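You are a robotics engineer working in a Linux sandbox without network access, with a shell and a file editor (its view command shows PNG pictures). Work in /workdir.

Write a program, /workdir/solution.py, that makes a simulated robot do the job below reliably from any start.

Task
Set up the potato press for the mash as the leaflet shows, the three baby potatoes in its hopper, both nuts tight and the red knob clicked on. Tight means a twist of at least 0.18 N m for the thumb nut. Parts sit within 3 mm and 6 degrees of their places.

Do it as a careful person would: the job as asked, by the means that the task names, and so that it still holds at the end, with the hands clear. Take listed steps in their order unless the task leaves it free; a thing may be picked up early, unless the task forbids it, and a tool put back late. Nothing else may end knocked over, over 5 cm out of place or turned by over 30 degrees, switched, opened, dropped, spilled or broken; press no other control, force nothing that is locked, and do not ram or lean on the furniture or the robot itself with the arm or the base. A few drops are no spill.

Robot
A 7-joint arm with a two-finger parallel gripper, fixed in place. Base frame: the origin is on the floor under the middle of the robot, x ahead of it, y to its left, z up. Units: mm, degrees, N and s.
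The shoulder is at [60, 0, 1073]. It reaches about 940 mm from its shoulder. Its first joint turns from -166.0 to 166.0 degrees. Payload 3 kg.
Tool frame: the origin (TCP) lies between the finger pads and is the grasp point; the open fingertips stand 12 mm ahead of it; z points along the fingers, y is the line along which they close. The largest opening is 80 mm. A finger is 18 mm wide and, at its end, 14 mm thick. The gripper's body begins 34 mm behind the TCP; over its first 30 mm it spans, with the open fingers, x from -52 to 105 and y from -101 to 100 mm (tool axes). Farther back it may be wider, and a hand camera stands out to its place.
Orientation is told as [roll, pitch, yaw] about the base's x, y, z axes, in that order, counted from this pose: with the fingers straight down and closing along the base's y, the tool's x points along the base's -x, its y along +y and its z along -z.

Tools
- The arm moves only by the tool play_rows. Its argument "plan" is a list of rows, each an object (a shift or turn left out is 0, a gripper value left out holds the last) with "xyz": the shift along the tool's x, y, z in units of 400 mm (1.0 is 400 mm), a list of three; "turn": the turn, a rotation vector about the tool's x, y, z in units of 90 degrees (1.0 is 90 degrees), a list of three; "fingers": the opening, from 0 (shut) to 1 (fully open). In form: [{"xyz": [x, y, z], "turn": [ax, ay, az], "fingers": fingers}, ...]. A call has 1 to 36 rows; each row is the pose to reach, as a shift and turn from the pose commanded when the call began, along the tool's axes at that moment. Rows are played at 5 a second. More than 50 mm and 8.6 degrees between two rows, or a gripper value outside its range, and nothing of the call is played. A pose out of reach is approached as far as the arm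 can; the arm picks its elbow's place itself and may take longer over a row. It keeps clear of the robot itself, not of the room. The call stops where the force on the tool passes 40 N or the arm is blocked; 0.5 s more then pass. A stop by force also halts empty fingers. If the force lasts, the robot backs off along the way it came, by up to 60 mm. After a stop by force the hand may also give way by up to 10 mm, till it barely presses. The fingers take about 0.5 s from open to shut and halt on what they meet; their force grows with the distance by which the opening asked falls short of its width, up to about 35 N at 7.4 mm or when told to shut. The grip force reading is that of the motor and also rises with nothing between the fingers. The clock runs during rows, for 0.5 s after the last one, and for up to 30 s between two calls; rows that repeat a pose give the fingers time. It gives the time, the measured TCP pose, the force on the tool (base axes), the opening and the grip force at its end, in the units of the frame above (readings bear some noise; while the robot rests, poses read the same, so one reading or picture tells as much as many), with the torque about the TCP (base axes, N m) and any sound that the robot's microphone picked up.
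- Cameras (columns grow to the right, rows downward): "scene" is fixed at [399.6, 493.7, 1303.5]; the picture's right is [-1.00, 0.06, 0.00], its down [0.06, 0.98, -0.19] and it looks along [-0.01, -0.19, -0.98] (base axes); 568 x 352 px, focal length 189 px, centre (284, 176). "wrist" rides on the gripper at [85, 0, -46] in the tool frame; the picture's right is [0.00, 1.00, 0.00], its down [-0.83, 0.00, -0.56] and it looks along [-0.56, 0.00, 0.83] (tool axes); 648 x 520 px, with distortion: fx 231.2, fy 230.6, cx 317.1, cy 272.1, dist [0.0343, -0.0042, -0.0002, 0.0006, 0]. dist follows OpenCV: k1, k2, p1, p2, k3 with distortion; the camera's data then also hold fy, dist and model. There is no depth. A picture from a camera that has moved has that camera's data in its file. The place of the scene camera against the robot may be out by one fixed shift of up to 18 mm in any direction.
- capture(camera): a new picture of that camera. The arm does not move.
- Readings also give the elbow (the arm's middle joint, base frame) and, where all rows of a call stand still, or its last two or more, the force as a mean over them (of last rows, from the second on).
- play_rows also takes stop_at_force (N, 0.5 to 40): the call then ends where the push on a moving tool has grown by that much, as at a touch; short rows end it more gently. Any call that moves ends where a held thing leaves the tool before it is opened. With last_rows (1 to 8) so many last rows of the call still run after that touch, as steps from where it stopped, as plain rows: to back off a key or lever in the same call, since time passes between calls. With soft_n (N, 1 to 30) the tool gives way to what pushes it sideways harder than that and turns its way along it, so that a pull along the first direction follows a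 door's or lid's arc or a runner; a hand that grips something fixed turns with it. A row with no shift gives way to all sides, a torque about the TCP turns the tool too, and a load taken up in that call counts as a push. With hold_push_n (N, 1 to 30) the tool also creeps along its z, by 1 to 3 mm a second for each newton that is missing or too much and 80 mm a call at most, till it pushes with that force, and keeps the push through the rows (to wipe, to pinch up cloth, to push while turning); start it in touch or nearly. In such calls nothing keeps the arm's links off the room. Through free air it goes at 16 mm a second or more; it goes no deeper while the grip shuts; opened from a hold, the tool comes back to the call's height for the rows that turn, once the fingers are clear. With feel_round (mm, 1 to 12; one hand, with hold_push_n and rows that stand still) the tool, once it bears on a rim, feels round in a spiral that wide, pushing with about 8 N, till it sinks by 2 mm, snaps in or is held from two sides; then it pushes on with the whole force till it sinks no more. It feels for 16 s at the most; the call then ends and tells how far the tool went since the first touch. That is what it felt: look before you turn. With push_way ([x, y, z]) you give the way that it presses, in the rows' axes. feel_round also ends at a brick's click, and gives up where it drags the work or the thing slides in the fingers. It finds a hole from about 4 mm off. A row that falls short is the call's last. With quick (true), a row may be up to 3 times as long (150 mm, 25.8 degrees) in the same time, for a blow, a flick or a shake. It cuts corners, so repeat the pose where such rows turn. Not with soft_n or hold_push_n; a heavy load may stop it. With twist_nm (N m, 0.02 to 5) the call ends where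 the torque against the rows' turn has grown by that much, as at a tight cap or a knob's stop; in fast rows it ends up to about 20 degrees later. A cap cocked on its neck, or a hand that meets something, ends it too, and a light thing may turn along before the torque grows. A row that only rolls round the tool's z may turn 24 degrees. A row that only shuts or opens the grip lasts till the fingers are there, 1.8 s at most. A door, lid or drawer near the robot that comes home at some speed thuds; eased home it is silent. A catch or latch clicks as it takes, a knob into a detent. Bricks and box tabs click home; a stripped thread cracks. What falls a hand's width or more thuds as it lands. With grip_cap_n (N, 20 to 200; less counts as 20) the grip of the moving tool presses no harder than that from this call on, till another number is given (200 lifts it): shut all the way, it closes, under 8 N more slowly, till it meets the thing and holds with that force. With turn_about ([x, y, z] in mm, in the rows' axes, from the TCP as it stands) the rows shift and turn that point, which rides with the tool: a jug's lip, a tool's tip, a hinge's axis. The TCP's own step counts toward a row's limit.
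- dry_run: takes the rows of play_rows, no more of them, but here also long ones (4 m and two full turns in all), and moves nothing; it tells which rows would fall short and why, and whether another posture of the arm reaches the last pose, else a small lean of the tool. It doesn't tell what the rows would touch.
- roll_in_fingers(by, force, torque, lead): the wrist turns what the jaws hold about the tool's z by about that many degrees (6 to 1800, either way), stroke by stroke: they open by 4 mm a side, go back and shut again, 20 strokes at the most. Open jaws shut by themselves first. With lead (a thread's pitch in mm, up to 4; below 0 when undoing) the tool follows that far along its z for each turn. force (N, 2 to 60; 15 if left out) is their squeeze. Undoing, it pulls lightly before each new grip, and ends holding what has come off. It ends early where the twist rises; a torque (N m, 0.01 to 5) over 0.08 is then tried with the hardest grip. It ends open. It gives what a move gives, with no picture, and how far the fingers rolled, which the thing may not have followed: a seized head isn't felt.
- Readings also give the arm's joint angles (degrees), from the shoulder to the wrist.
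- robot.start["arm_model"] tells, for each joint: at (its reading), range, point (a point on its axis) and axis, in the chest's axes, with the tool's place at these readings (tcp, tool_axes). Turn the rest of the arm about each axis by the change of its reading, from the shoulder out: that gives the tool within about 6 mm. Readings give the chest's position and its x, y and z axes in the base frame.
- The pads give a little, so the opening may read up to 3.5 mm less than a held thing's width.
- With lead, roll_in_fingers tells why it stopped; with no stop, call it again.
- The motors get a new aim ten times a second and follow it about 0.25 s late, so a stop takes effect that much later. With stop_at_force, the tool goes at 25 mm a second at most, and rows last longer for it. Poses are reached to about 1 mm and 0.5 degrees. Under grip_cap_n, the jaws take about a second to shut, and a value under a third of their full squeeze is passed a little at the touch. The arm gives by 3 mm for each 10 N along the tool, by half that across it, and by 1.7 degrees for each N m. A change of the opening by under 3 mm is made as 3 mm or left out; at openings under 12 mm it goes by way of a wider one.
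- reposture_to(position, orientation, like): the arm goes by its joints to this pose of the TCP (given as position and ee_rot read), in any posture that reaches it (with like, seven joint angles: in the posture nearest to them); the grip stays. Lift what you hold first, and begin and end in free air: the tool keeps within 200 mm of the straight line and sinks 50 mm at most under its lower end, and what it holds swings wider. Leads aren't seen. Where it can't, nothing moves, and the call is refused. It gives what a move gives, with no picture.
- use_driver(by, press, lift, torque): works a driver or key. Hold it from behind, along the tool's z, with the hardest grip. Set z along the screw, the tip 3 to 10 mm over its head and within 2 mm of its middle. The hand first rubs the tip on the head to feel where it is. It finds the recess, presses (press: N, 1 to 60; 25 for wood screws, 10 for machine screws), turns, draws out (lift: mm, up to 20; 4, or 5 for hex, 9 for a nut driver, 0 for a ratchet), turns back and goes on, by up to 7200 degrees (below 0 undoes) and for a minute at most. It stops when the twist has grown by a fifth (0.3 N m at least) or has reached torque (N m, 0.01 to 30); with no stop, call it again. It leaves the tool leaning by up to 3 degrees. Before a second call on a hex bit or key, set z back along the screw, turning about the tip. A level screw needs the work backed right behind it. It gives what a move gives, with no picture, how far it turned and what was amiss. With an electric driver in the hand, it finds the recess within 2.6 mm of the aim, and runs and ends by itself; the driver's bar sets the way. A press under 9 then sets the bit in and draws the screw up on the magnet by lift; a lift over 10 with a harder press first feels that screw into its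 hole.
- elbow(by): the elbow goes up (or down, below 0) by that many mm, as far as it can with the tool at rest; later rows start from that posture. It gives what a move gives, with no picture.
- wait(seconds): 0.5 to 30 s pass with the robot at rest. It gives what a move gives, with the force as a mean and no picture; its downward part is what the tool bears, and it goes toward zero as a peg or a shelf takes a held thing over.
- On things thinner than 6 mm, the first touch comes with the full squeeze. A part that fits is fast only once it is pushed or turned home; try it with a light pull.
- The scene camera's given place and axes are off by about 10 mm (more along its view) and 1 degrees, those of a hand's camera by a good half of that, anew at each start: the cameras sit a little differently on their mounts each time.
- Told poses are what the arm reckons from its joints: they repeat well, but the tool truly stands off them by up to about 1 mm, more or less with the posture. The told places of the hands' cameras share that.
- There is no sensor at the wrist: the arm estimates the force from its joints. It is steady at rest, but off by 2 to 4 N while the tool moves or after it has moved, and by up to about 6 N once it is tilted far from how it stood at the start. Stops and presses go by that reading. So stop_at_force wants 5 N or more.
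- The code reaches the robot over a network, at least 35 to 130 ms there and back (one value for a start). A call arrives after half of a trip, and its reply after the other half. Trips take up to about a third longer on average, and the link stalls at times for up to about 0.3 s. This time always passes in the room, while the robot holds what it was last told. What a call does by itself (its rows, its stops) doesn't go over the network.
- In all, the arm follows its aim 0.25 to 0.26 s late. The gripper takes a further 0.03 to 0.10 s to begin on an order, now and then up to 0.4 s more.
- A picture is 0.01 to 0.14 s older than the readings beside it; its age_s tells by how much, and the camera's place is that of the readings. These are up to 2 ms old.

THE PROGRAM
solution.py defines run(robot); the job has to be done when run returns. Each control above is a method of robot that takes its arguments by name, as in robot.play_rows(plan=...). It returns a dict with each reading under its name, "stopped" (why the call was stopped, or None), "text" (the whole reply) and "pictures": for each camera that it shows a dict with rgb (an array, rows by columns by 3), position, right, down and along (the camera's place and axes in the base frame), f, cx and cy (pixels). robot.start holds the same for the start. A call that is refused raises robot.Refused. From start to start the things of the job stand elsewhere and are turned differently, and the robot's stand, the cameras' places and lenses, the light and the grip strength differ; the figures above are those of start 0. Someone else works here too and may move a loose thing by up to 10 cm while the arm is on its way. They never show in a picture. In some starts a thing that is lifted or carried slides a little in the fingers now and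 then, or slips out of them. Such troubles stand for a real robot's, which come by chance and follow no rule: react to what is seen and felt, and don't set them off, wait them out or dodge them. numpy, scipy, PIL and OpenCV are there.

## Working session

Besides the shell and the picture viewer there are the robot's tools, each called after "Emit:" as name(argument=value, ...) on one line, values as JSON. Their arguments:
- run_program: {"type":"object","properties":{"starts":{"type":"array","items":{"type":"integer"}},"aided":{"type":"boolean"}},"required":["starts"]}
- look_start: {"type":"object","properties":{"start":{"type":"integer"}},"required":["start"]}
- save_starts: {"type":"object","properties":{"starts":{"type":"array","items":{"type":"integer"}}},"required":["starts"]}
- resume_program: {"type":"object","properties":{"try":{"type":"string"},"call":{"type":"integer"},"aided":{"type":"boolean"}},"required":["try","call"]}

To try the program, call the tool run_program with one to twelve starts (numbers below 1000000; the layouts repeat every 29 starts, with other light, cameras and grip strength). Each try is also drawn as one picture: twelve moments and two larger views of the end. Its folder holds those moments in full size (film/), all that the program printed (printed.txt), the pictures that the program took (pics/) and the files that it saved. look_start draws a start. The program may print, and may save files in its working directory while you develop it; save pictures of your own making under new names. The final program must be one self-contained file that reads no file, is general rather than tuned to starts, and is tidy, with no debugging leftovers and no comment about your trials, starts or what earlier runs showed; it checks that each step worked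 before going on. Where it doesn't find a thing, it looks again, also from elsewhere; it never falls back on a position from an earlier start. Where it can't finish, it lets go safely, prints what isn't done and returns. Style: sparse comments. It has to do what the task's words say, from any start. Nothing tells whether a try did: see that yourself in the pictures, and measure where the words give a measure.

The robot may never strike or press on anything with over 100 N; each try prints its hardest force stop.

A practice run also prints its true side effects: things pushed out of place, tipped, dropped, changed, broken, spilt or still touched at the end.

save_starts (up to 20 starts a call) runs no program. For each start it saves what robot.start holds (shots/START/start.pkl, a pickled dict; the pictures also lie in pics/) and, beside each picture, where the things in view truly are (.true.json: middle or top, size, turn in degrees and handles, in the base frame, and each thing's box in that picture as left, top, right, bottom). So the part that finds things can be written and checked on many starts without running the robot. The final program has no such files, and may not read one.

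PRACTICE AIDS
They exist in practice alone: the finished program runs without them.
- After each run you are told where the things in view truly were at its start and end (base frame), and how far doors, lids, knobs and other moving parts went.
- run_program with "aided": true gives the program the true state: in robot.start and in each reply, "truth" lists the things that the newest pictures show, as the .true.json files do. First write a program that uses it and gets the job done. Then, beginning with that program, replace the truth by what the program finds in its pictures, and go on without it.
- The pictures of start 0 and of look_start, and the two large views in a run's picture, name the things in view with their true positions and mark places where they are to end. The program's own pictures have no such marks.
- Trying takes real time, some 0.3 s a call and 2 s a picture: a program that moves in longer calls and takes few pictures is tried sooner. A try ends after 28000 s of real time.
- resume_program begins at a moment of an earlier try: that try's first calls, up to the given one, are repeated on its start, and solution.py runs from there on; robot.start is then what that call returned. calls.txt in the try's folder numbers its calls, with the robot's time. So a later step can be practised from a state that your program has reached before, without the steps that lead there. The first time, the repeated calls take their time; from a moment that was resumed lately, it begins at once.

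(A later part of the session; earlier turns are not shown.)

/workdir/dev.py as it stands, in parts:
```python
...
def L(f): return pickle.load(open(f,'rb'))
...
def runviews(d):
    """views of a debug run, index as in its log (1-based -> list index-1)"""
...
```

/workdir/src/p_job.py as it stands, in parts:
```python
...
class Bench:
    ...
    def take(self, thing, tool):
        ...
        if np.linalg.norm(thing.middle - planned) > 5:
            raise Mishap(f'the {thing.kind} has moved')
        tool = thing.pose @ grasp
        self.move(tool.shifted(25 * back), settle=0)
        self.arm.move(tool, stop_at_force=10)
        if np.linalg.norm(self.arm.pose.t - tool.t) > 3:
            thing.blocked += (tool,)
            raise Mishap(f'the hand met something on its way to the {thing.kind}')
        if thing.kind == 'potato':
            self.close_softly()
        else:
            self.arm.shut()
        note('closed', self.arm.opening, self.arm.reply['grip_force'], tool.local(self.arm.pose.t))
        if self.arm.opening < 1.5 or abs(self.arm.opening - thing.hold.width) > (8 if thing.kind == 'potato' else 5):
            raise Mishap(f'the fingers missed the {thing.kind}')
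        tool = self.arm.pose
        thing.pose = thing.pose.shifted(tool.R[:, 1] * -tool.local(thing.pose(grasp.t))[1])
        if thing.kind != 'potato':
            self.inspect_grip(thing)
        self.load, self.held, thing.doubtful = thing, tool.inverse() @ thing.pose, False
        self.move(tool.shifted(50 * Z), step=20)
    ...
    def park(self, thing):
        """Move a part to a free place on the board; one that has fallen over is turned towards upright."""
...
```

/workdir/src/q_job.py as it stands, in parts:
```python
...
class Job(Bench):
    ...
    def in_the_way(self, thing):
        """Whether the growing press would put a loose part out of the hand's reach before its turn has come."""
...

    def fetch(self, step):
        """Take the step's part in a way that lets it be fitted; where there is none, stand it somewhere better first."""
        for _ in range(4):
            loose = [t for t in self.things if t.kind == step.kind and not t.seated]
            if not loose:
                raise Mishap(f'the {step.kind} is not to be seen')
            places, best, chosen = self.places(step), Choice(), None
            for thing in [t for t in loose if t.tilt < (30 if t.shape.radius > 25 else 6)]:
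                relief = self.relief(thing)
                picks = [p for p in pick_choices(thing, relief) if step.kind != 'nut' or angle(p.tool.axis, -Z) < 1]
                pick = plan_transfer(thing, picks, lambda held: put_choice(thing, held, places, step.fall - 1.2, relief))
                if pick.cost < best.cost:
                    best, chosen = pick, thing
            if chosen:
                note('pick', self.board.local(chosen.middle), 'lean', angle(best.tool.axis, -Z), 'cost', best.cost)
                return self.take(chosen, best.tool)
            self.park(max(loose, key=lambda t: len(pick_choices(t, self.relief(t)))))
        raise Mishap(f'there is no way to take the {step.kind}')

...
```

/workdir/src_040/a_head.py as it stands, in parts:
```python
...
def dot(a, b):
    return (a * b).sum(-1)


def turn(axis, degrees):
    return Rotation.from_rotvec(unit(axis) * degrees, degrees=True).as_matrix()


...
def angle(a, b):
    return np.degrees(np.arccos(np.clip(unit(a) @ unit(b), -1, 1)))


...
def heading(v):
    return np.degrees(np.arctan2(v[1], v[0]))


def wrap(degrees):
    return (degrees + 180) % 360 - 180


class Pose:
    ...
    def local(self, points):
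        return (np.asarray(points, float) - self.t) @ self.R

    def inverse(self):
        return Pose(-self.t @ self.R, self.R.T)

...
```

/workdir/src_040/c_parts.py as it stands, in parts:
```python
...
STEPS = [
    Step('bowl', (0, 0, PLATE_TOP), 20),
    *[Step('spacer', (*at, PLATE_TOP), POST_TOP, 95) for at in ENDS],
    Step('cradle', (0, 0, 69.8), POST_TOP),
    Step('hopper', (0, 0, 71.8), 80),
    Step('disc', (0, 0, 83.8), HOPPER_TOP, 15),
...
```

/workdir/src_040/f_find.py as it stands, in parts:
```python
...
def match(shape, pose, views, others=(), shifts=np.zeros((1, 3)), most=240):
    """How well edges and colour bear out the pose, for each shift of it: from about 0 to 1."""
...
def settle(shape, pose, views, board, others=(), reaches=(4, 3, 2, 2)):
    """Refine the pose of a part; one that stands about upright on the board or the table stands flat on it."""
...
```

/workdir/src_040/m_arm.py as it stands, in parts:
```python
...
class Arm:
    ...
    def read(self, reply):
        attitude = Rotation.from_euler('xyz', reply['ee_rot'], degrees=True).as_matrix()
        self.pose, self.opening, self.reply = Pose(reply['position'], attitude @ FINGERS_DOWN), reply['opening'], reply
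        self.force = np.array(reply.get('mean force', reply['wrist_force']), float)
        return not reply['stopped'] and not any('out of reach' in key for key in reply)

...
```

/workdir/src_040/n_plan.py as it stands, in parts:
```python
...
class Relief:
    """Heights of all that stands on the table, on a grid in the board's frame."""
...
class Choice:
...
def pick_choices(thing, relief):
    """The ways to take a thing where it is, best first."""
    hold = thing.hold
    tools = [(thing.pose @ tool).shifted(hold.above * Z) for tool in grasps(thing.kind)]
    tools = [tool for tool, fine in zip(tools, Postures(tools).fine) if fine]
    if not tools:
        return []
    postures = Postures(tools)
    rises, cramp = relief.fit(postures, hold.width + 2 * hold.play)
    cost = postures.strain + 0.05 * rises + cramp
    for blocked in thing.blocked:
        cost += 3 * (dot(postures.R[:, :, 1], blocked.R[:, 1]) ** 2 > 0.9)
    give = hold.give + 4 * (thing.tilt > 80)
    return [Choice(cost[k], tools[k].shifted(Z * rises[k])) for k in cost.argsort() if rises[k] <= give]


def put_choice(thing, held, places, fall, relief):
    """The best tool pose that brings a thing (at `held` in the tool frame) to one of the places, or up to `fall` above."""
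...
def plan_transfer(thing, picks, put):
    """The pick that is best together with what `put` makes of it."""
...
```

```bash
cd /workdir && for d in runs/039_* runs/040_*; do echo -n "$d "; grep -E "\] plunger " $d/log.txt | sed 's/  */ /g' | cut -d']' -f2- | cut -c1-60 | tr '\n' '|'; echo; done; grep -E "potato" -A3 runs/040_start230/log.txt | sed 's/  */ /g' | cut -c1-170 | tail -50; cat dbg.py | head -80
```

```text
runs/039_start200  plunger 62 8 [ -2. 3. 209.1] 3.2 ERR [ 0. 0.3 -0.3] t3| plunger 46 40 [ -2.2 3.2 208.1] 2.9 ERR [-0.2 0.2 0.7] t3| plunger 48 40 [ -2.2 3.3 208.1] 3.0 ERR [-0.3 0.1 0.7] t3| plunger 39 40 [ 0.2 -14.4 204.9] 7.3 ERR [ 8.8 -0.3 3.6] t3| plunger 49 40 [ 0.4 2.7 208.3] 3.4 ERR [0.3 0. 0.5] t3|
runs/039_start212  plunger 58 8 [ 0.1 0.4 208.8] 0.3 ERR [0.1 0.2 0.7] t0| plunger 47 40 [ -0. -0.2 208.3] 0.1 ERR [0.2 0.2 1.2] t0| plunger 54 8 [ 0.2 0.2 208.6] 0.2 ERR [0.2 0.6 0.9] t0|
runs/039_start213  plunger 59 8 [ -0.2 0.3 207.8] 0.3 ERR [ 0.8 -0.5 1.8] t0| plunger 51 8 [ -0.4 0.6 207. ] 0.1 ERR [ 0.6 -0.6 2.5] t0| plunger 54 8 [ -0.8 1. 206.7] 0.1 ERR [ 0.6 -0.8 2.9] t0|
runs/039_start214  plunger 58 8 [ 0. -0.3 208. ] 0.3 ERR [0.1 0.9 1. ] t0| plunger 49 40 [ 0.1 -0.1 208.2] 0.2 ERR [0.3 1.1 0.8] t0| plunger 57 8 [ -0.4 -0.4 207.6] 0.3 ERR [0.7 0.2 1.5] t0|
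runs/039_start215  plunger 38 40 [ 22. -32.9 225.7] 25.0 ERR [ 3.2 19.5 -55.2]| plunger 37 40 [-27.8 -27.3 227.2] 22.4 ERR [ 19.9 -1. -55.9| plunger 37 40 [-29.3 -29.4 225.7] 24.3 ERR [ 21.2 -0.9 -54.| plunger 36 40 [-24. -24.8 229.5] 18.9 ERR [ 17.7 -0.4 -57.1| plunger 35 40 [-20.1 -20.4 231.6] 15.6 ERR [ 15. -1. -58.5]| plunger 35 40 [-32.1 -26.3 226.9] 23.5 ERR [ 21.8 -3.2 -55.| plunger 35 40 [-24.4 -24.6 230.9] 18.8 ERR [ 18.6 -0.5 -58.| plunger 37 40 [-28.7 -28.8 227.2] 23.0 ERR [ 21.1 -0.9 -56.|
runs/039_start216  plunger 61 8 [ 0.2 0.6 207.8] 0.0 ERR [ 0.7 -0.9 2.6] t0| plunger 51 8 [ -0. 0.7 206.8] 0.2 ERR [ 0.6 -1.3 3.6] t0| plunger 53 8 [ 0.3 0.7 207.4] 0.1 ERR [ 0.4 -0.7 2.9] t0|
runs/039_start217  plunger 62 8 [ 1.1 0.3 208.7] 0.1 ERR [-0.7 0.1 1.4] t0| plunger 54 8 [ 1.4 0.2 208.1] 0.1 ERR [-0.7 0.2 2. ] t0| plunger 52 8 [ 0.8 0.6 207.7] 0.2 ERR [-0.8 -0.1 2.4] t0|
runs/039_start218  plunger 58 8 [ -0.6 -0.5 208.4] 0.2 ERR [ 0.7 -0.5 0.3] t0| plunger 54 8 [ -0.5 -0.6 208.5] 0.1 ERR [ 0.8 -0.6 0.2] t0| plunger 53 8 [ -0.3 -0.4 207.6] 0.2 ERR [ 0.1 -0.3 1.1] t0|
runs/039_start219  plunger 54 8 [ 0.1 0.4 208.6] 0.2 ERR [-0.1 -0.3 1.6] t0| plunger 46 40 [ 0.1 0.2 208.6] 0.2 ERR [-0.2 -0.3 1.6] t0| plunger 50 8 [ 0.2 -0. 208.2] 0.2 ERR [-0.1 -0.1 1.9] t0|
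runs/039_start220  plunger 61 8 [ 0.3 1.7 208.3] 1.0 ERR [0.5 0.4 1.3] t1| plunger 34 40 [-12.4 -4.5 207. ] 7.5 ERR [ 8.1 -1.9 2.3] t1| plunger 45 40 [ 3.1 2.6 207.3] 1.1 ERR [ 0.5 -0.3 2.4] t1| plunger 56 8 [ 0.7 1.1 207.8] 0.6 ERR [0.1 0.4 1.9] t1|
runs/039_start221  plunger 66 8 [ -0.3 -0.2 208.5] 0.4 ERR [-0.1 -1.3 1.4] t0| plunger 56 8 [ -0.2 -0.3 208.5] 0.4 ERR [-0.1 -0.9 1.4] t0| plunger 59 8 [ -0.2 -0.2 207.5] 0.6 ERR [-0.4 -0.8 2.4] t0|
runs/039_start222  plunger 60 8 [ 0.5 -0. 208.5] 0.0 ERR [1. 0.5 1.2] t0| plunger 52 8 [ 0.5 0.3 208.5] 0.3 ERR [1.1 0.5 1.2] t0| plunger 55 8 [ 0.2 -0.2 207.8] 0.1 ERR [0.6 0.5 1.9] t0|
runs/040_start215  plunger 62 [ 0.5 0.1 209.2] 0.3 ERR [0.3 0.1 0.9] t0| plunger 48 [ 0.4 0.6 209.1] 0.3 ERR [0.3 0.2 1. ] t0| plunger 54 [ -1.2 -1. 208.5] 0.1 ERR [ 0.3 -0.9 1.6] t0|
runs/040_start223  plunger 59 [ -2. -3.6 208.4] 2.6 ERR [-0.9 1.1 2.2] t3| plunger 46 [ -2. -3.8 207.9] 2.7 ERR [-0.9 1.1 2.7] t3| plunger 55 [ -1.4 -2.6 208.9] 2.5 ERR [-1.1 1.2 1.6] t3|
runs/040_start224  plunger 63 [ 0.5 0.9 209.1] 0.5 ERR [ 1.1 -0.2 -0.6] t0| plunger 48 [ 0.7 1. 208.3] 0.3 ERR [ 1. -0.4 0.3] t0| plunger 54 [ 0.5 1.1 209.3] 0.5 ERR [ 1.2 0.3 -0.7] t0|
runs/040_start225  plunger 63 [ 0.6 -0.2 208. ] 0.1 ERR [-0.1 -1.1 1.5] t0| plunger 55 [ 0.6 -0.4 208.6] 0.3 ERR [ 0.1 -1. 1. ] t0| plunger 54 [ 0.2 -0.3 207.4] 0.1 ERR [ 0.1 -1.1 2.1] t0| plunger 54 [ 0. 0. 207.8] 0.3 ERR [ 0. -1.2 1.7] t0|
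runs/040_start226  plunger 62 [ 0.2 0.4 207.7] 0.3 ERR [ 0.6 -0.9 -0. ] t0| plunger 52 [ 0.7 0.7 207.3] 0.1 ERR [ 0.5 -0.7 0.4] t0| plunger 53 [ -0.8 0.6 207.9] 0.4 ERR [ 0.2 -0.6 -0.3] t0|
runs/040_start227  plunger 60 [ 0.5 -0.8 208. ] 0.1 ERR [ 0.4 -0.9 1.4] t0| plunger 48 [ 0.3 -0.6 207.2] 0.1 ERR [ 0.4 -1.1 2.2] t0| plunger 54 [ 0.6 -0.5 206.8] 0.2 ERR [ 0.1 -0.5 2.6] t0|
runs/040_start228  plunger 60 [ 0.4 0.9 208. ] 0.4 ERR [ 1.5 -0.3 1.2] t0| plunger 49 [ 0.2 1.1 207.8] 0.3 ERR [ 1.7 -0.3 1.5] t0| plunger 54 [ 0. 1.3 208.3] 0.5 ERR [ 1.5 -0.3 0.9] t0|
runs/040_start229  plunger 63 [ 0.4 0.2 208.7] 0.3 ERR [0.3 0.8 1. ] t0| plunger 54 [ 0.5 0.1 208.3] 0.3 ERR [0.4 0.7 1.3] t0| plunger 60 [ 0.6 0.1 208.6] 0.5 ERR [ 0.3 -0.1 1.1] t0|
runs/040_start230  plunger 59 [ 0.9 0.8 208.9] 0.3 ERR [ 0.4 -0.1 0.9] t0| plunger 48 [ 1.1 0.8 207.7] 0.1 ERR [ 0.4 -0.3 2.1] t0| plunger 48 [ 0.6 1.2 207.4] 0.1 ERR [0.5 0.2 2.4] t0|
runs/040_start231  plunger 59 [ -0.3 -0.2 209.6] 0.3 ERR [-0.4 1.6 -0.4] t0| plunger 49 [ -0.6 -0.3 209.3] 0.3 ERR [-0.3 1.3 -0.1] t0| plunger 60 [ 0. -0. 209.5] 0.3 ERR [-0.6 0.6 -0.3] t0|
runs/040_start232  plunger 62 [ 0.1 -0.7 209.3] 0.2 ERR [-0.8 0.4 0.2] t0| plunger 48 [ 0.5 -0.7 208.8] 0.3 ERR [-0.6 0.5 0.7] t0| plunger 59 [ 0.1 -0.1 209.1] 0.4 ERR [-0.7 0.6 0.3] t0|
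runs/040_start233  plunger 60 [ -0.9 6.9 208.1] 4.9 ERR [ 0.5 -0.2 0.4] t5| plunger 43 [ -1. 6.5 207. ] 4.3 ERR [ 0.5 -0.7 1.5] t5| plunger 54 [ 0.2 3. 209. ] 1.8 ERR [-0.6 -1.1 -0.4] t4|
[13] found potato 53 1.3 [-158.9 -91.9 14.2] 0.0 ERR [ 1.2 1.3 -0.4] t35
[13] found potato 51 1.3 [-256.8 -107.1 14.3] 0.0 ERR [ 0.3 -1.1 -0.4] t35
[13] found potato 51 1.3 [-201.6 -42.5 14.2] 0.0 ERR [ 0.5 -0.8 -0.4] t35
[13] found bowl 70 1.3 [-344.9 64.4 23.5] 0.0 ERR [ 0.4 1.3 -0.7] t0
[13] found plunger 64 1.3 [365. 15.1 45.9] 0.0 ERR [-0.2 -0.3 -0.1] t0
[13] found disc 71 1.3 [-425.6 -101.4 11.5] 16.6 ERR [ 0.7 -0.3 -0.7] t16
--
[47] ===== potato t 304.8
[47] pick [-256.8 -107.1 14.3] lean 0.0 cost 1.1
[48] relook 36 [ 0.8 -2.1 -0. ] ERR [-0.5 1. -0.4] t35
[48] closed 28.1 3.8 [-0.5 -0.3 0.7]
--
[49] potato in hopper 19 [-14.7 -18.9 101.4] ERR [-0.7 1.5 -1.6] t35
[49] ===== potato t 392.3
[49] pick [-201.6 -42.5 14.2] lean 0.0 cost 1.1
[50] relook 33 [-0.6 -0.4 -0. ] ERR [ 1.1 -0.4 -0.4] t35
[50] closed 33.4 2.1 [-0.3 0.6 0.3]
--
[51] potato in hopper 39 [ -5.6 19.1 101.4] ERR [-0.9 3.1 -1.6] t35
[51] potato in hopper 35 [-20.9 -19.2 101.4] ERR [ 3.9 -2.6 -1.6] t35
[51] ===== potato t 438.5
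[51] pick [-158.9 -91.9 14.2] lean 0.0 cost 1.1
[52] relook 28 [ 2.2 1.3 -0. ] ERR [-1. -0. -0.4] t35
[52] closed 33.1 4.3 [0.2 0.1 0.5]
--
[53] potato in hopper 46 [-10.3 20.9 101.4] ERR [ 1.1 -1.5 -1.6] t35
[53] potato in hopper 40 [ 22.1 -11.7 101.4] ERR [-0.7 2.4 -1.6] t35
[53] potato in hopper 36 [-20.5 -19.1 101.4] ERR [ 3.6 -2.5 -1.6] t35
[53] ===== plunger t 477.0
[53] pick [365. 15.1 45.9] lean 0.0 cost 0.0
[54] relook 0 [-1.3 -1.9 0.1] ERR [-32.9 76.5 -0.2] t0


import pickle, time
np.set_printoptions(suppress=True, precision=1, linewidth=200)
NAMES={'catch bowl':'bowl','black spacer':'spacer','hopper cradle':'cradle','steel hopper':'hopper','ricing disc':'disc','boiled baby potato':'potato','plunger':'plunger','cross bar':'bar','guide bush':'bush','thumb nut':'nut','palm knob':'knob','press stand':'stand'}
META=[]
def note(*a,end='\n'):
    with open('log.txt','a') as f: print('[%d]'%len(META),*[round(float(x),1) if isinstance(x,(float,np.floating)) else x for x in a],file=f,end=end)
def look(self):
    r=self.robot.capture(camera='wrist')
    v=View(r['pictures']['wrist'], self.arm.pose, self.arm.opening, self.mount, self.wood); v.truth=r.get('truth')
    P=lambda p: None if p is None else (p.t,p.R)
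    META.append(dict(tool=P(self.arm.pose),opening=self.arm.opening,mount=P(self.mount),wood=self.wood,board=P(self.board),things=[(t.kind,P(t.pose),t.seated) for t in self.things],load=self.things.index(self.load) if self.load in self.things else None,held=P(self.held),seen_held=P(self.seen_held),truth=v.truth,time=r.get('time_s'),joints=self.arm.reply['joint angles']))
    pickle.dump(META,open('meta.pkl','wb'))
    return v
Bench.look=look
def _true(thing,views):
    c=[t for v in views for t in getattr(v,'truth',None) or [] if NAMES.get(t['name'])==thing.kind]
    return min(c,key=lambda t:np.linalg.norm(t['centre']-thing.middle)) if c else None
def error(job,thing,views,R=np.eye(3)):
    t=_true(thing,views)
    return '' if t is None else 'ERR %s t%d'%((t['centre']-thing.middle)@R,t['tilt'])
def truly(job,thing,views,seat):
    t=_true(thing,views)
    return '' if t is None else '%s t%d'%(seat.local(t['centre'])-thing.shape.middle,t['tilt'])
def sounds(arm): return {k:v for k,v in arm.reply.items() if k not in ('text','time_s','position','ee_rot','wrist_force','joint angles','elbow','chest position','chest axes','pictures','truth',"joints allow a turn about the tool's z of")}
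_read=Arm.read; _STOPS=[None]
def read(self,reply):
    r=_read(self,reply)
    if reply.get('stops so far')!=_STOPS[0] and reply.get('stops so far'):
        _STOPS[0]=reply.get('stops so far'); note('FORCE STOP',reply['time_s'],reply['position'],reply['ee_rot'],reply['joint angles'],reply['wrist_force'],reply['stopped'],reply['stops so far'])
    return r
Arm.read=read
```

```bash
cd /workdir && cat > t_pot.py <<'E'
exec(open('dev.py').read())
for d in sorted(glob.glob('runs/039_*')+glob.glob('runs/040_*')+glob.glob('runs/037_*')+glob.glob('runs/036_*')):
    try: M=L(d+'/meta.pkl')
    except Exception: continue
    if not M[-1]['board']: continue
    b=Pose(*M[-1]['board']); last=None; seq=[]
    for i,m in enumerate(M):
        P=[t for t in m['truth'] or [] if 'potato' in t['name'] and np.linalg.norm(b.local(t['centre'])[:2])<45 and b.local(t['centre'])[2]<130]
        pl=[t for t in m['truth'] or [] if t['name']=='plunger' and np.linalg.norm(b.local(t['centre'])[:2])<20 and b.local(t['centre'])[2]<170]
        if len(P)==3 and not pl: last=P
        if pl: tilt=pl[0]['tilt']
    if last: print(d[5:],'plunger',tilt,[(tuple(b.local(t['centre']).round().astype(int).tolist()),t['tilt']) for t in last])
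E
python3 t_pot.py
```

```text
036_start159 plunger 0 [((13, 19, 98), 35), ((7, -23, 98), 35), ((-22, 5, 98), 35)]
039_start200 plunger 3 [((-12, -19, 100), 35), ((-14, 17, 100), 45), ((24, -4, 100), 35)]
039_start212 plunger 0 [((-19, -13, 100), 35), ((9, 21, 100), 35), ((17, -15, 100), 35)]
039_start213 plunger 0 [((23, 11, 100), 35), ((-3, -25, 100), 35), ((-20, 14, 100), 35)]
039_start214 plunger 1 [((16, 19, 99), 35), ((-18, 12, 99), 35), ((13, -18, 99), 35)]
039_start215 plunger 0 [((3, -23, 34), 161), ((-24, -6, 35), 153), ((24, 9, 34), 111)]
039_start216 plunger 0 [((-11, -17, 100), 35), ((-9, 20, 100), 35), ((25, -3, 100), 35)]
039_start217 plunger 0 [((14, 20, 100), 35), ((12, -23, 100), 35), ((-22, 1, 100), 35)]
039_start218 plunger 0 [((-19, -13, 99), 35), ((-7, 22, 99), 35), ((24, -4, 99), 35)]
039_start219 plunger 0 [((21, 10, 100), 35), ((4, -26, 100), 35), ((-20, 3, 100), 35)]
039_start220 plunger 1 [((-22, 2, 100), 35), ((12, -22, 100), 35), ((19, 19, 100), 30)]
039_start221 plunger 0 [((20, 15, 100), 35), ((9, -24, 100), 35), ((-20, 4, 100), 35)]
039_start222 plunger 0 [((-14, -18, 100), 35), ((-10, 20, 100), 35), ((24, -3, 100), 35)]
040_start215 plunger 1 [((-8, -22, 100), 35), ((-4, 22, 100), 35), ((24, -3, 100), 35)]
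040_start223 plunger 3 [((-15, -20, 102), 70), ((-12, 17, 101), 35), ((22, -4, 101), 35)]
040_start224 plunger 0 [((23, 6, 99), 35), ((-4, -24, 99), 35), ((-21, 10, 99), 35)]
040_start225 plunger 0 [((22, 11, 100), 35), ((5, -25, 100), 35), ((-21, 9, 100), 35)]
040_start226 plunger 0 [((-2, 26, 98), 35), ((-9, -23, 98), 35), ((24, -4, 98), 35)]
040_start227 plunger 0 [((-15, -16, 99), 35), ((-8, 21, 99), 35), ((24, 1, 99), 35)]
040_start228 plunger 0 [((22, 12, 99), 35), ((-12, 16, 99), 35), ((-1, -22, 99), 35)]
040_start229 plunger 0 [((19, 14, 100), 35), ((7, -22, 100), 35), ((-22, 5, 100), 36)]
040_start230 plunger 1 [((-16, -18, 100), 35), ((-8, 21, 100), 35), ((20, -10, 100), 35)]
040_start231 plunger 1 [((23, 4, 99), 35), ((3, -26, 99), 35), ((-22, 4, 99), 35)]
040_start232 plunger 0 [((-26, -5, 99), 35), ((11, -21, 99), 35), ((11, 20, 99), 35)]
040_start233 plunger 3 [((-19, -13, 100), 35), ((-4, 17, 101), 70), ((24, -4, 100), 35)]
```

```bash
cd /workdir && for d in runs/039_* runs/040_*; do echo -n "${d#runs/} "; awk '/===== potato/{f=1} /===== plunger/{f=0} f' $d/log.txt | grep -E "closed|MISHAP|down|lean" | sed -e 's/  */ /g' -e 's/\[[0-9]*\] //' -e 's/pick .*lean/L/' -e 's/cost.*//' -e 's/closed \([0-9.]* [0-9.]*\).*/c\1/' | cut -c1-30 | tr '\n' ' '; echo; done
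```

```text
039_start200 L 0.0  c31.1 2.7 down 0.6  L 0.0  c31.4 4.0 down -0.1  c31.4 4.3 parking potato [-200. -60. -0. down 2.9  down -1.3  L 0.0  c33.9 2.2 down 0.3  
039_start212 L 0.0  c30.9 2.2 down 0.3  L 0.0  c33.9 2.3 down 0.2  L 0.0  c32.4 3.0 down 0.5  
039_start213 L 0.0  c34.0 2.2 down 0.7  L 0.0  c30.8 2.0 down -0.2  L 0.0  c32.9 4.2 down 0.0  
039_start214 L 0.0  c30.5 3.3 down 0.5  L 0.0  c34.5 2.2 down 0.5  L 0.0  c32.5 2.4 down 0.2  
039_start215 L 0.0  c30.4 3.8 down -0.2  L 0.0  c32.7 3.8 down -0.4  L 0.0  c31.9 2.5 down 0.4  
039_start216 L 0.0  c30.4 2.8 down 0.2  L 0.0  c34.4 1.9 down 0.4  L 0.0  c32.9 1.9 down 0.5  
039_start217 L 0.0  c34.0 2.1 down -0.4  L 0.0  c31.4 4.3 down 0.4  L 0.0  c28.4 1.9 down 0.3  
039_start218 L 0.0  c33.9 2.2 down -0.1  L 0.0  c30.8 2.2 down -0.1  L 0.0  c32.4 2.0 down 0.0  
039_start219 L 0.0  c34.2 1.9 down 0.5  L 0.0  c30.2 4.5 down -0.3  L 0.0  c33.0 2.1 down -0.2  
039_start220 L 0.0  c30.7 4.0 down -0.1  L 0.0  c33.8 4.1 down 0.3  L 0.0  c31.9 3.5 down 0.1  
039_start221 L 0.0  c34.3 1.9 down -0.7  L 0.0  c30.2 4.5 down 0.5  L 0.0  c33.0 2.2 down -0.2  
039_start222 L 0.0  c33.9 2.0 down -0.6  L 0.0  c32.4 3.5 down -0.6  L 0.0  c31.2 2.3 down 0.5  
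040_start215 L 0.0  c32.7 4.2 down -0.5  L 0.0  c30.8 2.1 down -0.3  L 0.0  c32.7 2.6 down 0.2  
040_start223 L 0.0  c31.0 2.1 down -0.4  L 0.0  c33.6 4.4 down -0.3  L 0.0  c33.1 2.1 down -0.4  
040_start224 L 0.0  c30.5 2.8 down 0.2  L 0.0  c33.9 2.0 down -0.7  L 0.0  c32.8 2.5 down 0.0  
040_start225 L 0.0  c30.7 2.7 down 0.2  L 0.0  c32.9 4.7 down 0.1  L 0.0  c32.2 2.7 down 0.3  
040_start226 L 0.0  c31.2 2.1 down 0.3  L 0.0  c32.7 2.2 down 0.0  L 0.0  c33.0 2.3 down 0.2  
040_start227 L 0.0  c33.1 4.2 down 0.1  L 0.0  c30.9 2.0 down 0.2  L 0.0  c32.2 1.9 down -0.2  
040_start228 L 0.0  c30.6 3.2 down -0.4  L 0.0  c33.7 4.4 down 0.4  L 0.0  c30.0 2.9 down -0.0  
040_start229 L 0.0  c33.8 3.7 down 0.5  L 0.0  c30.8 3.6 down 0.0  L 0.0  c29.2 2.2 down -0.5  
040_start230 L 0.0  c28.1 3.8 down -0.6  L 0.0  c33.4 2.1 down 0.3  L 0.0  c33.1 4.3 down 0.3  
040_start231 L 0.0  c30.7 2.4 down -0.3  L 0.0  c33.0 2.4 down -0.2  L 0.0  c33.9 2.6 down -0.2  
040_start232 L 0.0  c30.2 3.5 down 0.3  L 0.0  c33.7 3.7 down 0.5  L 0.0  c30.6 4.1 down -0.3  
040_start233 L 0.0  c30.8 2.1 down -0.3  L 0.0  c32.7 1.9 down 0.2  L 0.0  c32.6 3.4 down 0.6  
```

View /workdir/runs/041_start239/film.png

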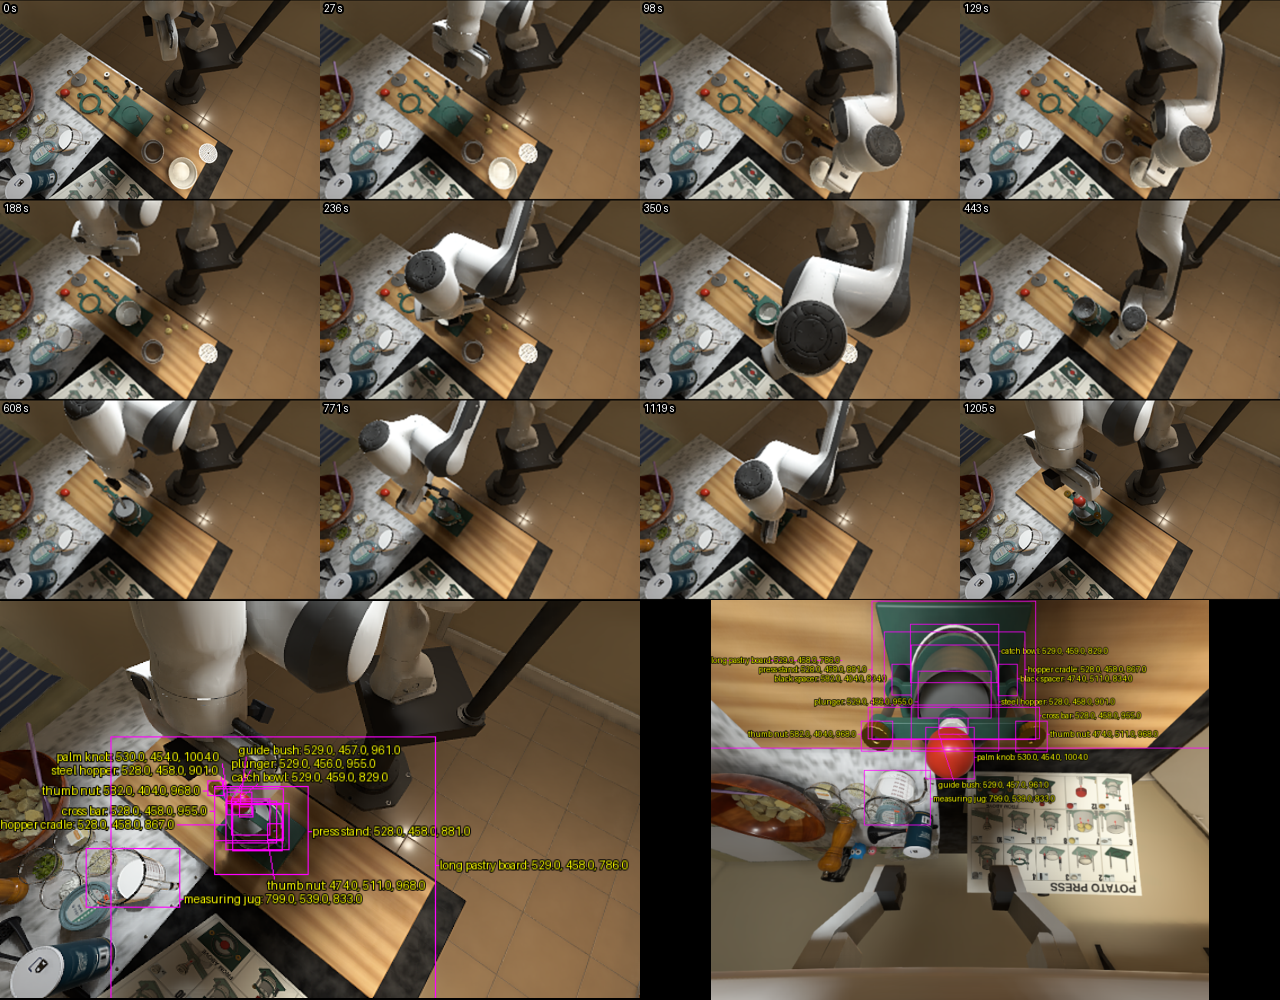

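```bash
cd /workdir && cat > t_pot.py <<'E'
exec(open('dev.py').read())
n=0
for d in sorted(glob.glob('runs/0[234]*')):
    try: M=L(d+'/meta.pkl')
    except Exception: continue
    if not M[-1].get('board'): continue
    b=Pose(*M[-1]['board']); seq=[]
    for i,m in enumerate(M):
        P=[t for t in m['truth'] or [] if 'potato' in t['name'] and np.linalg.norm(b.local(t['centre'])[:2])<45 and 80<b.local(t['centre'])[2]<130]
        if P and (not seq or len(P)>len(seq[-1][1])): seq.append((i,P))
    if not seq or len(seq[-1][1])<3: continue
    n+=1
    if any(abs(t['tilt']-35)>2 for _,P in seq for t in P):
        print(d[5:])
        for i,P in seq: print('   ',i,[(tuple(b.local(t['centre']).round().astype(int).tolist()),t['tilt'],t['yaw']) for t in P])
print(n)
E
python3 t_pot.py
```

```text
025_start62
    48 [((7, 24, 100), 36, -12.0)]
    52 [((-19, -13, 100), 35, -111.0), ((7, 24, 100), 36, -12.0)]
    56 [((-19, -13, 100), 35, -111.0), ((7, 24, 100), 36, -12.0), ((18, -14, 100), 30, -5.0)]
029_start101
    49 [((-13, 17, 99), 30, -17.0)]
    51 [((-13, 17, 99), 30, -17.0), ((21, -9, 99), 35, 54.0)]
    53 [((-13, -18, 99), 35, -49.0), ((-13, 17, 99), 30, -17.0), ((21, -9, 99), 35, 54.0)]
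029_start89
    53 [((-7, -25, 100), 31, -57.0)]
    55 [((22, 11, 100), 35, -115.0), ((-7, -25, 100), 31, -57.0)]
    57 [((22, 11, 100), 35, -115.0), ((-7, -25, 100), 31, -57.0), ((-16, 15, 100), 35, -22.0)]
029_start92
    43 [((15, 20, 100), 45, -82.0)]
    45 [((15, 20, 100), 45, -82.0), ((-22, -4, 100), 35, 84.0)]
    47 [((15, 20, 100), 45, -82.0), ((10, -19, 100), 35, 6.0), ((-22, -4, 100), 35, 84.0)]
030_start104
    43 [((21, -15, 99), 157, 21.0)]
    45 [((21, -13, 99), 152, 21.0), ((-10, 18, 99), 35, 8.0)]
    47 [((22, -13, 99), 152, 18.0), ((-10, 18, 99), 35, 8.0), ((-13, -22, 99), 35, 119.0)]
032_start135
    58 [((5, -25, 99), 30, 1.0)]
    60 [((18, 14, 99), 35, -60.0), ((5, -25, 99), 30, 1.0)]
    62 [((18, 14, 99), 35, -60.0), ((5, -25, 99), 30, 1.0), ((-23, 5, 99), 35, 60.0)]
032_start139
    43 [((-23, -4, 100), 55, -55.0)]
    45 [((-23, -4, 100), 55, -55.0), ((23, 1, 99), 35, 76.0)]
    47 [((-23, -3, 100), 55, -56.0), ((2, -27, 99), 30, -11.0), ((25, 2, 99), 35, 81.0)]
032_start142
    49 [((17, -10, 100), 54, -111.0)]
    51 [((-5, 24, 100), 54, -101.0), ((17, -10, 100), 54, -111.0)]
    53 [((-5, 24, 100), 54, -101.0), ((17, -10, 100), 54, -111.0), ((-18, -10, 99), 35, 50.0)]
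033_start139
    0 [((-24, -10, 100), 62, -59.0), ((3, -27, 99), 31, -4.0), ((26, 0, 99), 38, 83.0)]
035_start152
    48 [((8, 21, 100), 47, -43.0)]
    50 [((8, 21, 100), 47, -43.0), ((13, -22, 99), 35, 4.0)]
    52 [((8, 21, 100), 47, -43.0), ((13, -22, 99), 35, 4.0), ((-22, 0, 99), 35, 75.0)]
035_start154
    49 [((2, -23, 101), 151, 16.0)]
    51 [((2, -23, 101), 151, 16.0), ((-19, 8, 100), 35, 46.0)]
    53 [((2, -23, 101), 151, 16.0), ((-19, 8, 100), 35, 46.0), ((21, 13, 100), 35, 93.0)]
035_start158
    49 [((23, 3, 100), 35, -86.0)]
    51 [((23, 3, 100), 35, -86.0), ((-13, 16, 100), 35, 17.0)]
    53 [((23, 3, 100), 35, -86.0), ((-13, 16, 100), 35, 17.0), ((-3, -22, 100), 30, 151.0)]
039_start200
    51 [((-12, -19, 100), 35, -113.0)]
    56 [((-12, -19, 100), 35, -113.0), ((24, -4, 100), 35, 16.0)]
    63 [((-12, -19, 100), 35, -113.0), ((-14, 17, 100), 45, -76.0), ((24, -4, 100), 35, 16.0)]
039_start220
    65 [((-22, 2, 100), 35, -101.0)]
    67 [((-22, 2, 100), 35, -101.0), ((12, -22, 100), 35, 2.0)]
    69 [((-22, 2, 100), 35, -101.0), ((12, -22, 100), 35, 2.0), ((19, 19, 100), 30, 132.0)]
040_start223
    54 [((-15, -20, 102), 70, -56.0)]
    56 [((-15, -20, 102), 70, -56.0), ((-12, 17, 101), 35, 13.0)]
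    58 [((-15, -20, 102), 70, -56.0), ((-12, 17, 101), 35, 13.0), ((22, -4, 101), 35, 52.0)]
040_start233
    66 [((-19, -13, 100), 35, -72.0)]
    68 [((-19, -13, 100), 35, -72.0), ((24, -3, 100), 35, 58.0)]
    70 [((-19, -13, 100), 35, -72.0), ((-4, 17, 101), 70, -22.0), ((24, -4, 100), 35, 58.0)]
73
```

```bash
cd /workdir && cat > t_pot2.py <<'E'
exec(open('dev.py').read())
import re
rows=[]
for d in sorted(glob.glob('runs/0[234]*')):
    try: M=L(d+'/meta.pkl'); log=open(d+'/log.txt').read().splitlines()
    except Exception: continue
    if not M[-1].get('board') or int(d[5:8])<25: continue
    b=Pose(*M[-1]['board']); on=False
    inh=lambda m:[t for t in m['truth'] or [] if 'potato' in t['name'] and np.linalg.norm(b.local(t['centre'])[:2])<45 and 80<b.local(t['centre'])[2]<130]
    prev=[]
    for l in log:
        if '=====' in l: on='potato' in l
        g=re.match(r'\[(\d+)\] closed ([\d.]+) ([\d.]+)',l)
        if not(on and g): continue
        i=int(g[1]); m=M[i-1]; tool=Pose(*m['tool'])
        if not m['truth'] or i>=len(M): continue
        P=[t for t in m['truth'] if 'potato' in t['name']]
        if not P: continue
        t=min(P,key=lambda t:np.linalg.norm((t['centre']-tool.t)[:2]))
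        est=min([Pose(*p) for k,p,s in m['things'] if k=='potato'],key=lambda p:np.linalg.norm((p.t-tool.t)[:2]))
        now=inh(M[i])
        if len(now)!=len(prev)+1: prev=now if len(now)>len(prev) else prev; continue
        new=max(now,key=lambda q:min([np.linalg.norm(np.subtract(q['centre'],p['centre'])) for p in prev],default=0)); prev=now
        rel=wrap(heading(tool.R[:,1])-t['yaw'])
        rows.append((round(rel%180),float(g[2]),float(g[3]),t['tilt'],new['tilt'],round(wrap(2*(heading(est.R[:,0])-t['yaw']))/2),round(np.linalg.norm(b.local(new['centre'])[:2])),len(now),round(angle(tool.axis,-Z)),d[5:]))
pickle.dump(rows,open('pot.pkl','wb'))
print(len(rows))
for lo in range(0,180,15):
    r=[x for x in rows if lo<=x[0]<lo+15 and abs(x[3]-35)<3]
    if r: print(lo,len(r),'width',np.mean([x[1] for x in r]).round(1),'yaw err',np.median([x[5] for x in r]),np.std([x[5] for x in r]).round(),'rolled',[(x[4],x[1],x[7]) for x in r if abs(x[4]-35)>2])
print([x for x in rows if abs(x[3]-35)>=3])
E
python3 t_pot2.py
```

```text
212
0 33 width 33.4 yaw err -26.0 10.0 rolled [(30, 33.8, 1), (31, 31.9, 1), (30, 34.0, 1), (30, 33.0, 3), (70, 32.6, 3)]
15 2 width 32.5 yaw err -24.0 1.0 rolled []
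30 3 width 31.0 yaw err -18.0 6.0 rolled []
45 9 width 31.1 yaw err -16.0 17.0 rolled [(54, 31.4, 2), (30, 32.5, 3), (30, 31.9, 3)]
60 30 width 30.4 yaw err -28.0 11.0 rolled [(157, 30.8, 1), (47, 29.3, 1)]
75 36 width 30.6 yaw err -29.0 21.0 rolled [(45, 32.0, 1), (55, 30.3, 1), (151, 30.7, 1), (70, 31.0, 1)]
90 1 width 31.1 yaw err 27.0 0.0 rolled []
105 2 width 31.6 yaw err -10.0 0.0 rolled []
120 48 width 32.2 yaw err -16.0 5.0 rolled []
135 11 width 32.5 yaw err -14.0 2.0 rolled []
150 7 width 33.7 yaw err -17.0 20.0 rolled []
165 28 width 34.0 yaw err -24.5 10.0 rolled [(54, 34.0, 1)]
[(6, 33.9, 2.2, 45, 45, 16, 22, 3, 0, '039_start200')]
```

```bash
cd /workdir && cat src/f_find.py | sed -n 1,156p | grep -n "def settle" -A28; cat > t_pot3.py <<'E'
exec(open('dev.py').read())
import re
from multiprocessing import Pool
def one(d):
    rows=[]
    V=runviews(d); log=open(d+'/log.txt').read().splitlines(); on=False
    for l in log:
        if '=====' in l: on='potato' in l
        g=re.match(r'\[(\d+)\] closed ([\d.]+) ([\d.]+)',l)
        if not(on and g): continue
        v=V[int(g[1])]; tool=v.tool
        t=min([t for t in v.truth if 'potato' in t['name']],key=lambda t:np.linalg.norm((t['centre']-tool.t)[:2]))
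        th=min([x for x in v.things if x.kind=='potato'],key=lambda x:np.linalg.norm((x.pose.t-tool.t)[:2]))
        others=[(x.shape,x.pose) for x in v.things if x is not th and np.linalg.norm((x.pose.t-th.pose.t)[:2])<200]
        p=settle(th.shape,th.pose,[v],v.board,others,(6,4,3,2))
        e=lambda p:round(wrap(2*(heading(p.R[:,0])-t['yaw']))/2)
        rows.append((round(wrap(heading(tool.R[:,1])-t['yaw'])%180),e(th.pose),e(p),t['tilt']))
    return rows
if __name__=='__main__':
    with Pool() as p: R=sum(p.map(one,sorted(glob.glob('runs/039*')+glob.glob('runs/040*'))),[])
    print(sorted(R))
E
python3 t_pot3.py
```

```text
92:def settle(shape, pose, views, board, others=(), reaches=(4, 3, 2, 2)):
93-    """Refine the pose of a part; one that stands about upright on the board or the table stands flat on it."""
94-    def upright():
95-        R = level(pose).R
96-        flat = Pose(resting(board, shape, R, pose(shape.middle)[None])[0], R)
97-        return flat if angle(pose.axis, Z) < min(6, 250 / shape.radius) and pose.t[2] - flat.t[2] < 7 else None
98-
99-    spin = 0.01 if shape.round else 20
100-    if not upright():
101-        pose = refine(shape, pose, views, [9, 9, 2, 9, 9, spin], others, reaches, frame=pose.R)
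102-    return refine(shape, upright(), views, [9, 9, 0.2, 0.01, 0.01, spin], others, reaches) if upright() else pose
103-
104-
105-def lattice(*axes):
106-    return np.stack(np.meshgrid(*axes, indexing='ij'), -1).reshape(-1, len(axes))
107-
108-
109-def find_near(shape, pose, views, frame, pivot, shifts, turns, slack, others=()):
110-    """The best fit, with its match, among shifts and turns of a pose along and about the frame's axes."""
111-    coarse = [view.shrunk(3 if np.linalg.norm(pose(shape.middle) - view.camera.t) < 140 else 2) for view in views]
112-    rough = []
113-    for spin in turns:
114-        turned = pose.turned(turn(frame @ spin, np.linalg.norm(spin)), pose(pivot))
115-        score = match(shape, turned, coarse, others, shifts @ frame.T, 90)
116-        rough.append((score.max(), turned.shifted(frame @ shifts[score.argmax()])))
117-    rough.sort(key=lambda entry: -entry[0])
118-    fits = [refine(shape, start, views, slack, others, (7, 5, 3, 2), frame, pivot=pivot) for _, start in rough[:4]]
119-    return max(((match(shape, fit, views, others)[0], fit) for fit in fits), key=lambda entry: entry[0])
120-
[(1, -29, -23, 35), (2, -37, -29, 35), (2, -27, -23, 35), (3, -57, -64, 35), (4, -26, -21, 35), (6, -24, -25, 35), (6, -24, -24, 35), (6, 16, 26, 45), (7, -62, -57, 35), (8, -22, -12, 35), (15, -25, -25, 35), (42, -18, -29, 35), (56, -14, -33, 35), (57, -13, -36, 35), (58, -12, -16, 35), (62, -18, -18, 35), (65, -45, -40, 35), (65, -45, -39, 35), (65, -15, -15, 35), (66, -34, -37, 35), (66, -34, -37, 35), (70, -29, -18, 35), (73, -47, -40, 35), (73, -27, -37, 35), (73, -17, -19, 35), (73, -17, -18, 35), (75, -75, -42, 35), (75, -35, -39, 35), (75, -5, -11, 35), (76, -34, -36, 35), (76, 25, 15, 35), (77, -33, -34, 35), (77, -33, -33, 35), (78, -32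, -35, 35), (78, -22, -16, 35), (79, -31, -39, 35), (80, 20, 15, 35), (83, 33, 17, 35), (86, -24, -32, 35), (121, -29, -38, 35), (123, -17, -23, 35), (123, -17, -18, 35), (124, -17, -17, 35), (125, -15, -26, 35), (125, -15, -18, 35), (125, -14, -25, 35), (126, -14, -22, 35), (126, -13, -15, 35), (127, -13, -25, 35), (128, -22, -26, 35), (129, -21, -22, 35), (130, -10, -20, 35), (131, -9, -25, 35), (132, -8, -16, 35), (136, -13, -24, 35), (138, -11, -14, 35), (146, -14, -6, 35), (148, -13, -23, 35), (150, -10, -10, 35), (159, 24, 22, 35), (166, -24, -17, 35), (168, -22, -25, 35), (168, -22, -23, 35), (169, -21, -18, 35), (173, -26, -28, 35), (174, -25, -26, 35), (175, -65, -62, 35), (175, -35, -24, 35), (175, -24, -22, 35), (176, -25, -24, 35), (178, -22, -20, 35), (179, -31, -20, 35), (179, -21, -19, 35)]
```

```bash
cd /workdir && cp -r src src_041 && cat ed.py | head -20 && python3 - <<'E'
import re
def sub(f,a,b):
    s=open(f).read(); assert s.count(a)==1,(f,a,s.count(a)); open(f,'w').write(s.replace(a,b))
sub('src/n_plan.py',"""    for blocked in thing.blocked:
""","""    if thing.kind == 'potato':
        # Taken nearly by its ends, it does not roll between the fingers and lands as flat as it lay.
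        cost += 2 - 2 * dot(postures.R[:, :, 1], thing.pose.R @ turn(Z, -18) @ X) ** 2
    for blocked in thing.blocked:
""")
sub('src/q_job.py',"""            self.park(max(loose, key=lambda t: len(pick_choices(t, self.relief(t)))))
""","""            thing = max(loose, key=lambda t: len(pick_choices(t, self.relief(t))))
            self.park(self.hindrance(thing) or thing)
""")
sub('src/q_job.py',"""    def fetch(self, step):
""","""    def hindrance(self, thing):
        \"\"\"The loose neighbour, if there is one, that keeps the hand from a part.\"\"\"
        if thing.doubtful or pick_choices(thing, self.relief(thing)):
            return None
        loose = [t for t in self.things if t is not thing and not t.seated]
        for other in sorted(loose, key=lambda t: np.linalg.norm(t.middle - thing.middle))[:3]:
            if pick_choices(thing, Relief(self.board, [t for t in self.things if t not in (thing, other)])):
                return other

    def fetch(self, step):
""")
E
cat > t_pot4.py <<'E'
exec(open('dev.py').read())
from multiprocessing import Pool
class J(Job):
    def __init__(s): s.load=None
def one(d):
    V=runviews(d); log=open(d+'/log.txt').read().splitlines()
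    import re
    i=[int(re.match(r'\[(\d+)\]',l)[1]) for l in log if '===== potato' in l][0]
    v=V[i]; j=J(); j.board=v.board; j.things=v.things; j.stand=[t for t in j.things if t.kind=='stand'][0]
    out=[]
    for step in [s for s in STEPS if s.kind=='potato']:
        places,best,chosen=j.places(step),Choice(),None
        for thing in [t for t in j.things if t.kind=='potato' and not t.seated]:
            relief=j.relief(thing); picks=pick_choices(thing,relief)
            pick=plan_transfer(thing,picks,lambda held: put_choice(thing,held,places,step.fall-1.2,relief))
            if pick.cost<best.cost: best,chosen=pick,thing
        if not chosen: out.append(None); break
        held=best.tool.inverse()@chosen.pose
        put=put_choice(chosen,held,places,step.fall,j.relief(chosen)); place=put.tool@held
        out.append((round(wrap(2*(heading(best.tool.R[:,1])-heading(chosen.pose.R[:,0])))/2),round(angle(best.tool.axis,-Z)),round(best.cost,2),round(j.board.local(place.t)[2]-87),j.in_the_way(chosen)))
        chosen.pose=Pose([*place.t[:2],j.board.t[2]+87],place.R); chosen.seated=True
    return d,out
if __name__=='__main__':
    with Pool() as p:
        for r in p.imap(one,sorted(glob.glob('runs/040*'))+sorted(glob.glob('runs/039*'))[:6]): print(str(r).replace('np.float64','').replace('np.',''))
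E
time python3 t_pot4.py
```

```text
def sub(f,a,b,n=1):
    f='/workdir/src/'+f; s=open(f).read(); assert s.count(a)>=1,(f,a); open(f,'w').write(s.replace(a,b) if n==0 else s.replace(a,b,n))
def between(f,a,b,new):
    f='/workdir/src/'+f; s=open(f).read(); i=s.index(a); j=s.index(b,i) if b else len(s); open(f,'w').write(s[:i]+new+s[j:])
('runs/040_start215', [(-20, 0, (1.12), 55, False), (-20, 0, (1.21), 55, False), (-10, 5, (1.29), 56, False)])
('runs/040_start223', [(-20, 0, (1.13), 56, False), (-20, 0, (1.16), 56, False), (-20, 0, (1.19), 55, False)])
('runs/040_start224', [(-20, 0, (1.13), 56, False), (-20, 0, (1.18), 56, False), (-20, 0, (1.18), 55, False)])
('runs/040_start225', [(-20, 0, (1.13), 56, False), (-20, 0, (1.17), 56, False), (-20, 0, (1.18), 56, False)])
('runs/040_start226', [(-20, 0, (1.14), 55, False), (-20, 0, (1.17), 55, False), (-20, 0, (1.21), 55, False)])
('runs/040_start227', [(-20, 0, (1.14), 56, False), (-20, 0, (1.18), 56, False), (-20, 0, (1.17), 55, False)])
('runs/040_start228', [(-20, 0, (1.15), 56, False), (-30, 0, (1.23), 55, False), (-30, 5, (1.32), 56, False)])
('runs/040_start229', [(-20, 0, (1.13), 56, False), (-20, 0, (1.22), 56, False), (-30, 0, (1.25), 56, False)])
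('runs/040_start230', [(-20, 0, (1.14), 55, False), (-20, 0, (1.17), 56, False), (-20, 0, (1.21), 55, False)])
('runs/040_start231', [(-20, 0, (1.13), 56, False), (-20, 0, (1.17), 56, False), (-20, 0, (1.18), 55, False)])
('runs/040_start232', [(-20, 0, (1.13), 56, False), (-20, 0, (1.18), 56, False), (-20, 0, (1.18), 55, False)])
('runs/040_start233', [(-20, 0, (1.14), 56, False), (-30, 0, (1.23), 55, False), (-30, 5, (1.32), 56, False)])
('runs/039_start200', [(-20, 0, (1.18), 55, False), (-30, 0, (1.25), 55, False), (-37, 25, (2.05), 54, False)])
('runs/039_start212', [(-20, 0, (1.14), 55, False), (-30, 0, (1.23), 55, False), (-20, 0, (1.23), 55, False)])
('runs/039_start213', [(-20, 0, (1.14), 55, False), (-20, 0, (1.22), 56, False), (-20, 0, (1.17), 55, False)])
('runs/039_start214', [(-20, 0, (1.18), 56, False), (-20, 5, (1.22), 56, False), (-20, 0, (1.16), 55, False)])
('runs/039_start215', [(-20, 0, (1.12), 55, False), (-20, 0, (1.2), 55, False), (-20, 0, (1.23), 55, False)])
('runs/039_start216', [(-20, 0, (1.13), 56, False), (-20, 0, (1.16), 55, False), (-20, 0, (1.21), 55, False)])
real	2m8.399s
user	3m52.247s
sys	0m9.357s
```

```bash
cd /workdir && diff -r src_041 src; cmp solution.py sol_041.py && echo "solution.py is still the tested clean build"; ls -d runs/04[2-9]* 2>/dev/null; cat mk.sh lg.sh
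```

```text
diff -r src_041/n_plan.py src/n_plan.py
137a138,140
>     if thing.kind == 'potato':
>         # Taken nearly by its ends, it does not roll between the fingers and lands as flat as it lay.
>         cost += 2 - 2 * dot(postures.R[:, :, 1], thing.pose.R @ turn(Z, -18) @ X) ** 2
diff -r src_041/q_job.py src/q_job.py
42a43,51
>     def hindrance(self, thing):
>         """The loose neighbour, if there is one, that keeps the hand from a part."""
>         if thing.doubtful or pick_choices(thing, self.relief(thing)):
>             return None
>         loose = [t for t in self.things if t is not thing and not t.seated]
>         for other in sorted(loose, key=lambda t: np.linalg.norm(t.middle - thing.middle))[:3]:
>             if pick_choices(thing, Relief(self.board, [t for t in self.things if t not in (thing, other)])):
>                 return other
> 
59c68,69
<             self.park(max(loose, key=lambda t: len(pick_choices(t, self.relief(t)))))
---
>             thing = max(loose, key=lambda t: len(pick_choices(t, self.relief(t))))
>             self.park(self.hindrance(thing) or thing)
solution.py is still the tested clean build
#!/bin/bash
cat src/*.py dbg.py $1 > solution.py
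#!/bin/bash
# short digest of a batch
for d in runs/$1_*; do echo "## $d $(tail -1 $d/calls.txt | cut -c1-50) $(cut -c1-200 $d/printed.txt | tail -2)"; grep -E "MISHAP|SLID|false alarm|parking|clear|gone" $d/log.txt | grep -v "sank and bears" | sed -e "s/{'stopped': .*//" -e 's/  */ /g' | cut -c1-${2:-110} | head -${3:-12}; done
```

```bash
cd /workdir && ./mk.sh && python3 -c "import ast;ast.parse(open('solution.py').read());print('ok')"
```

```text
ok
```

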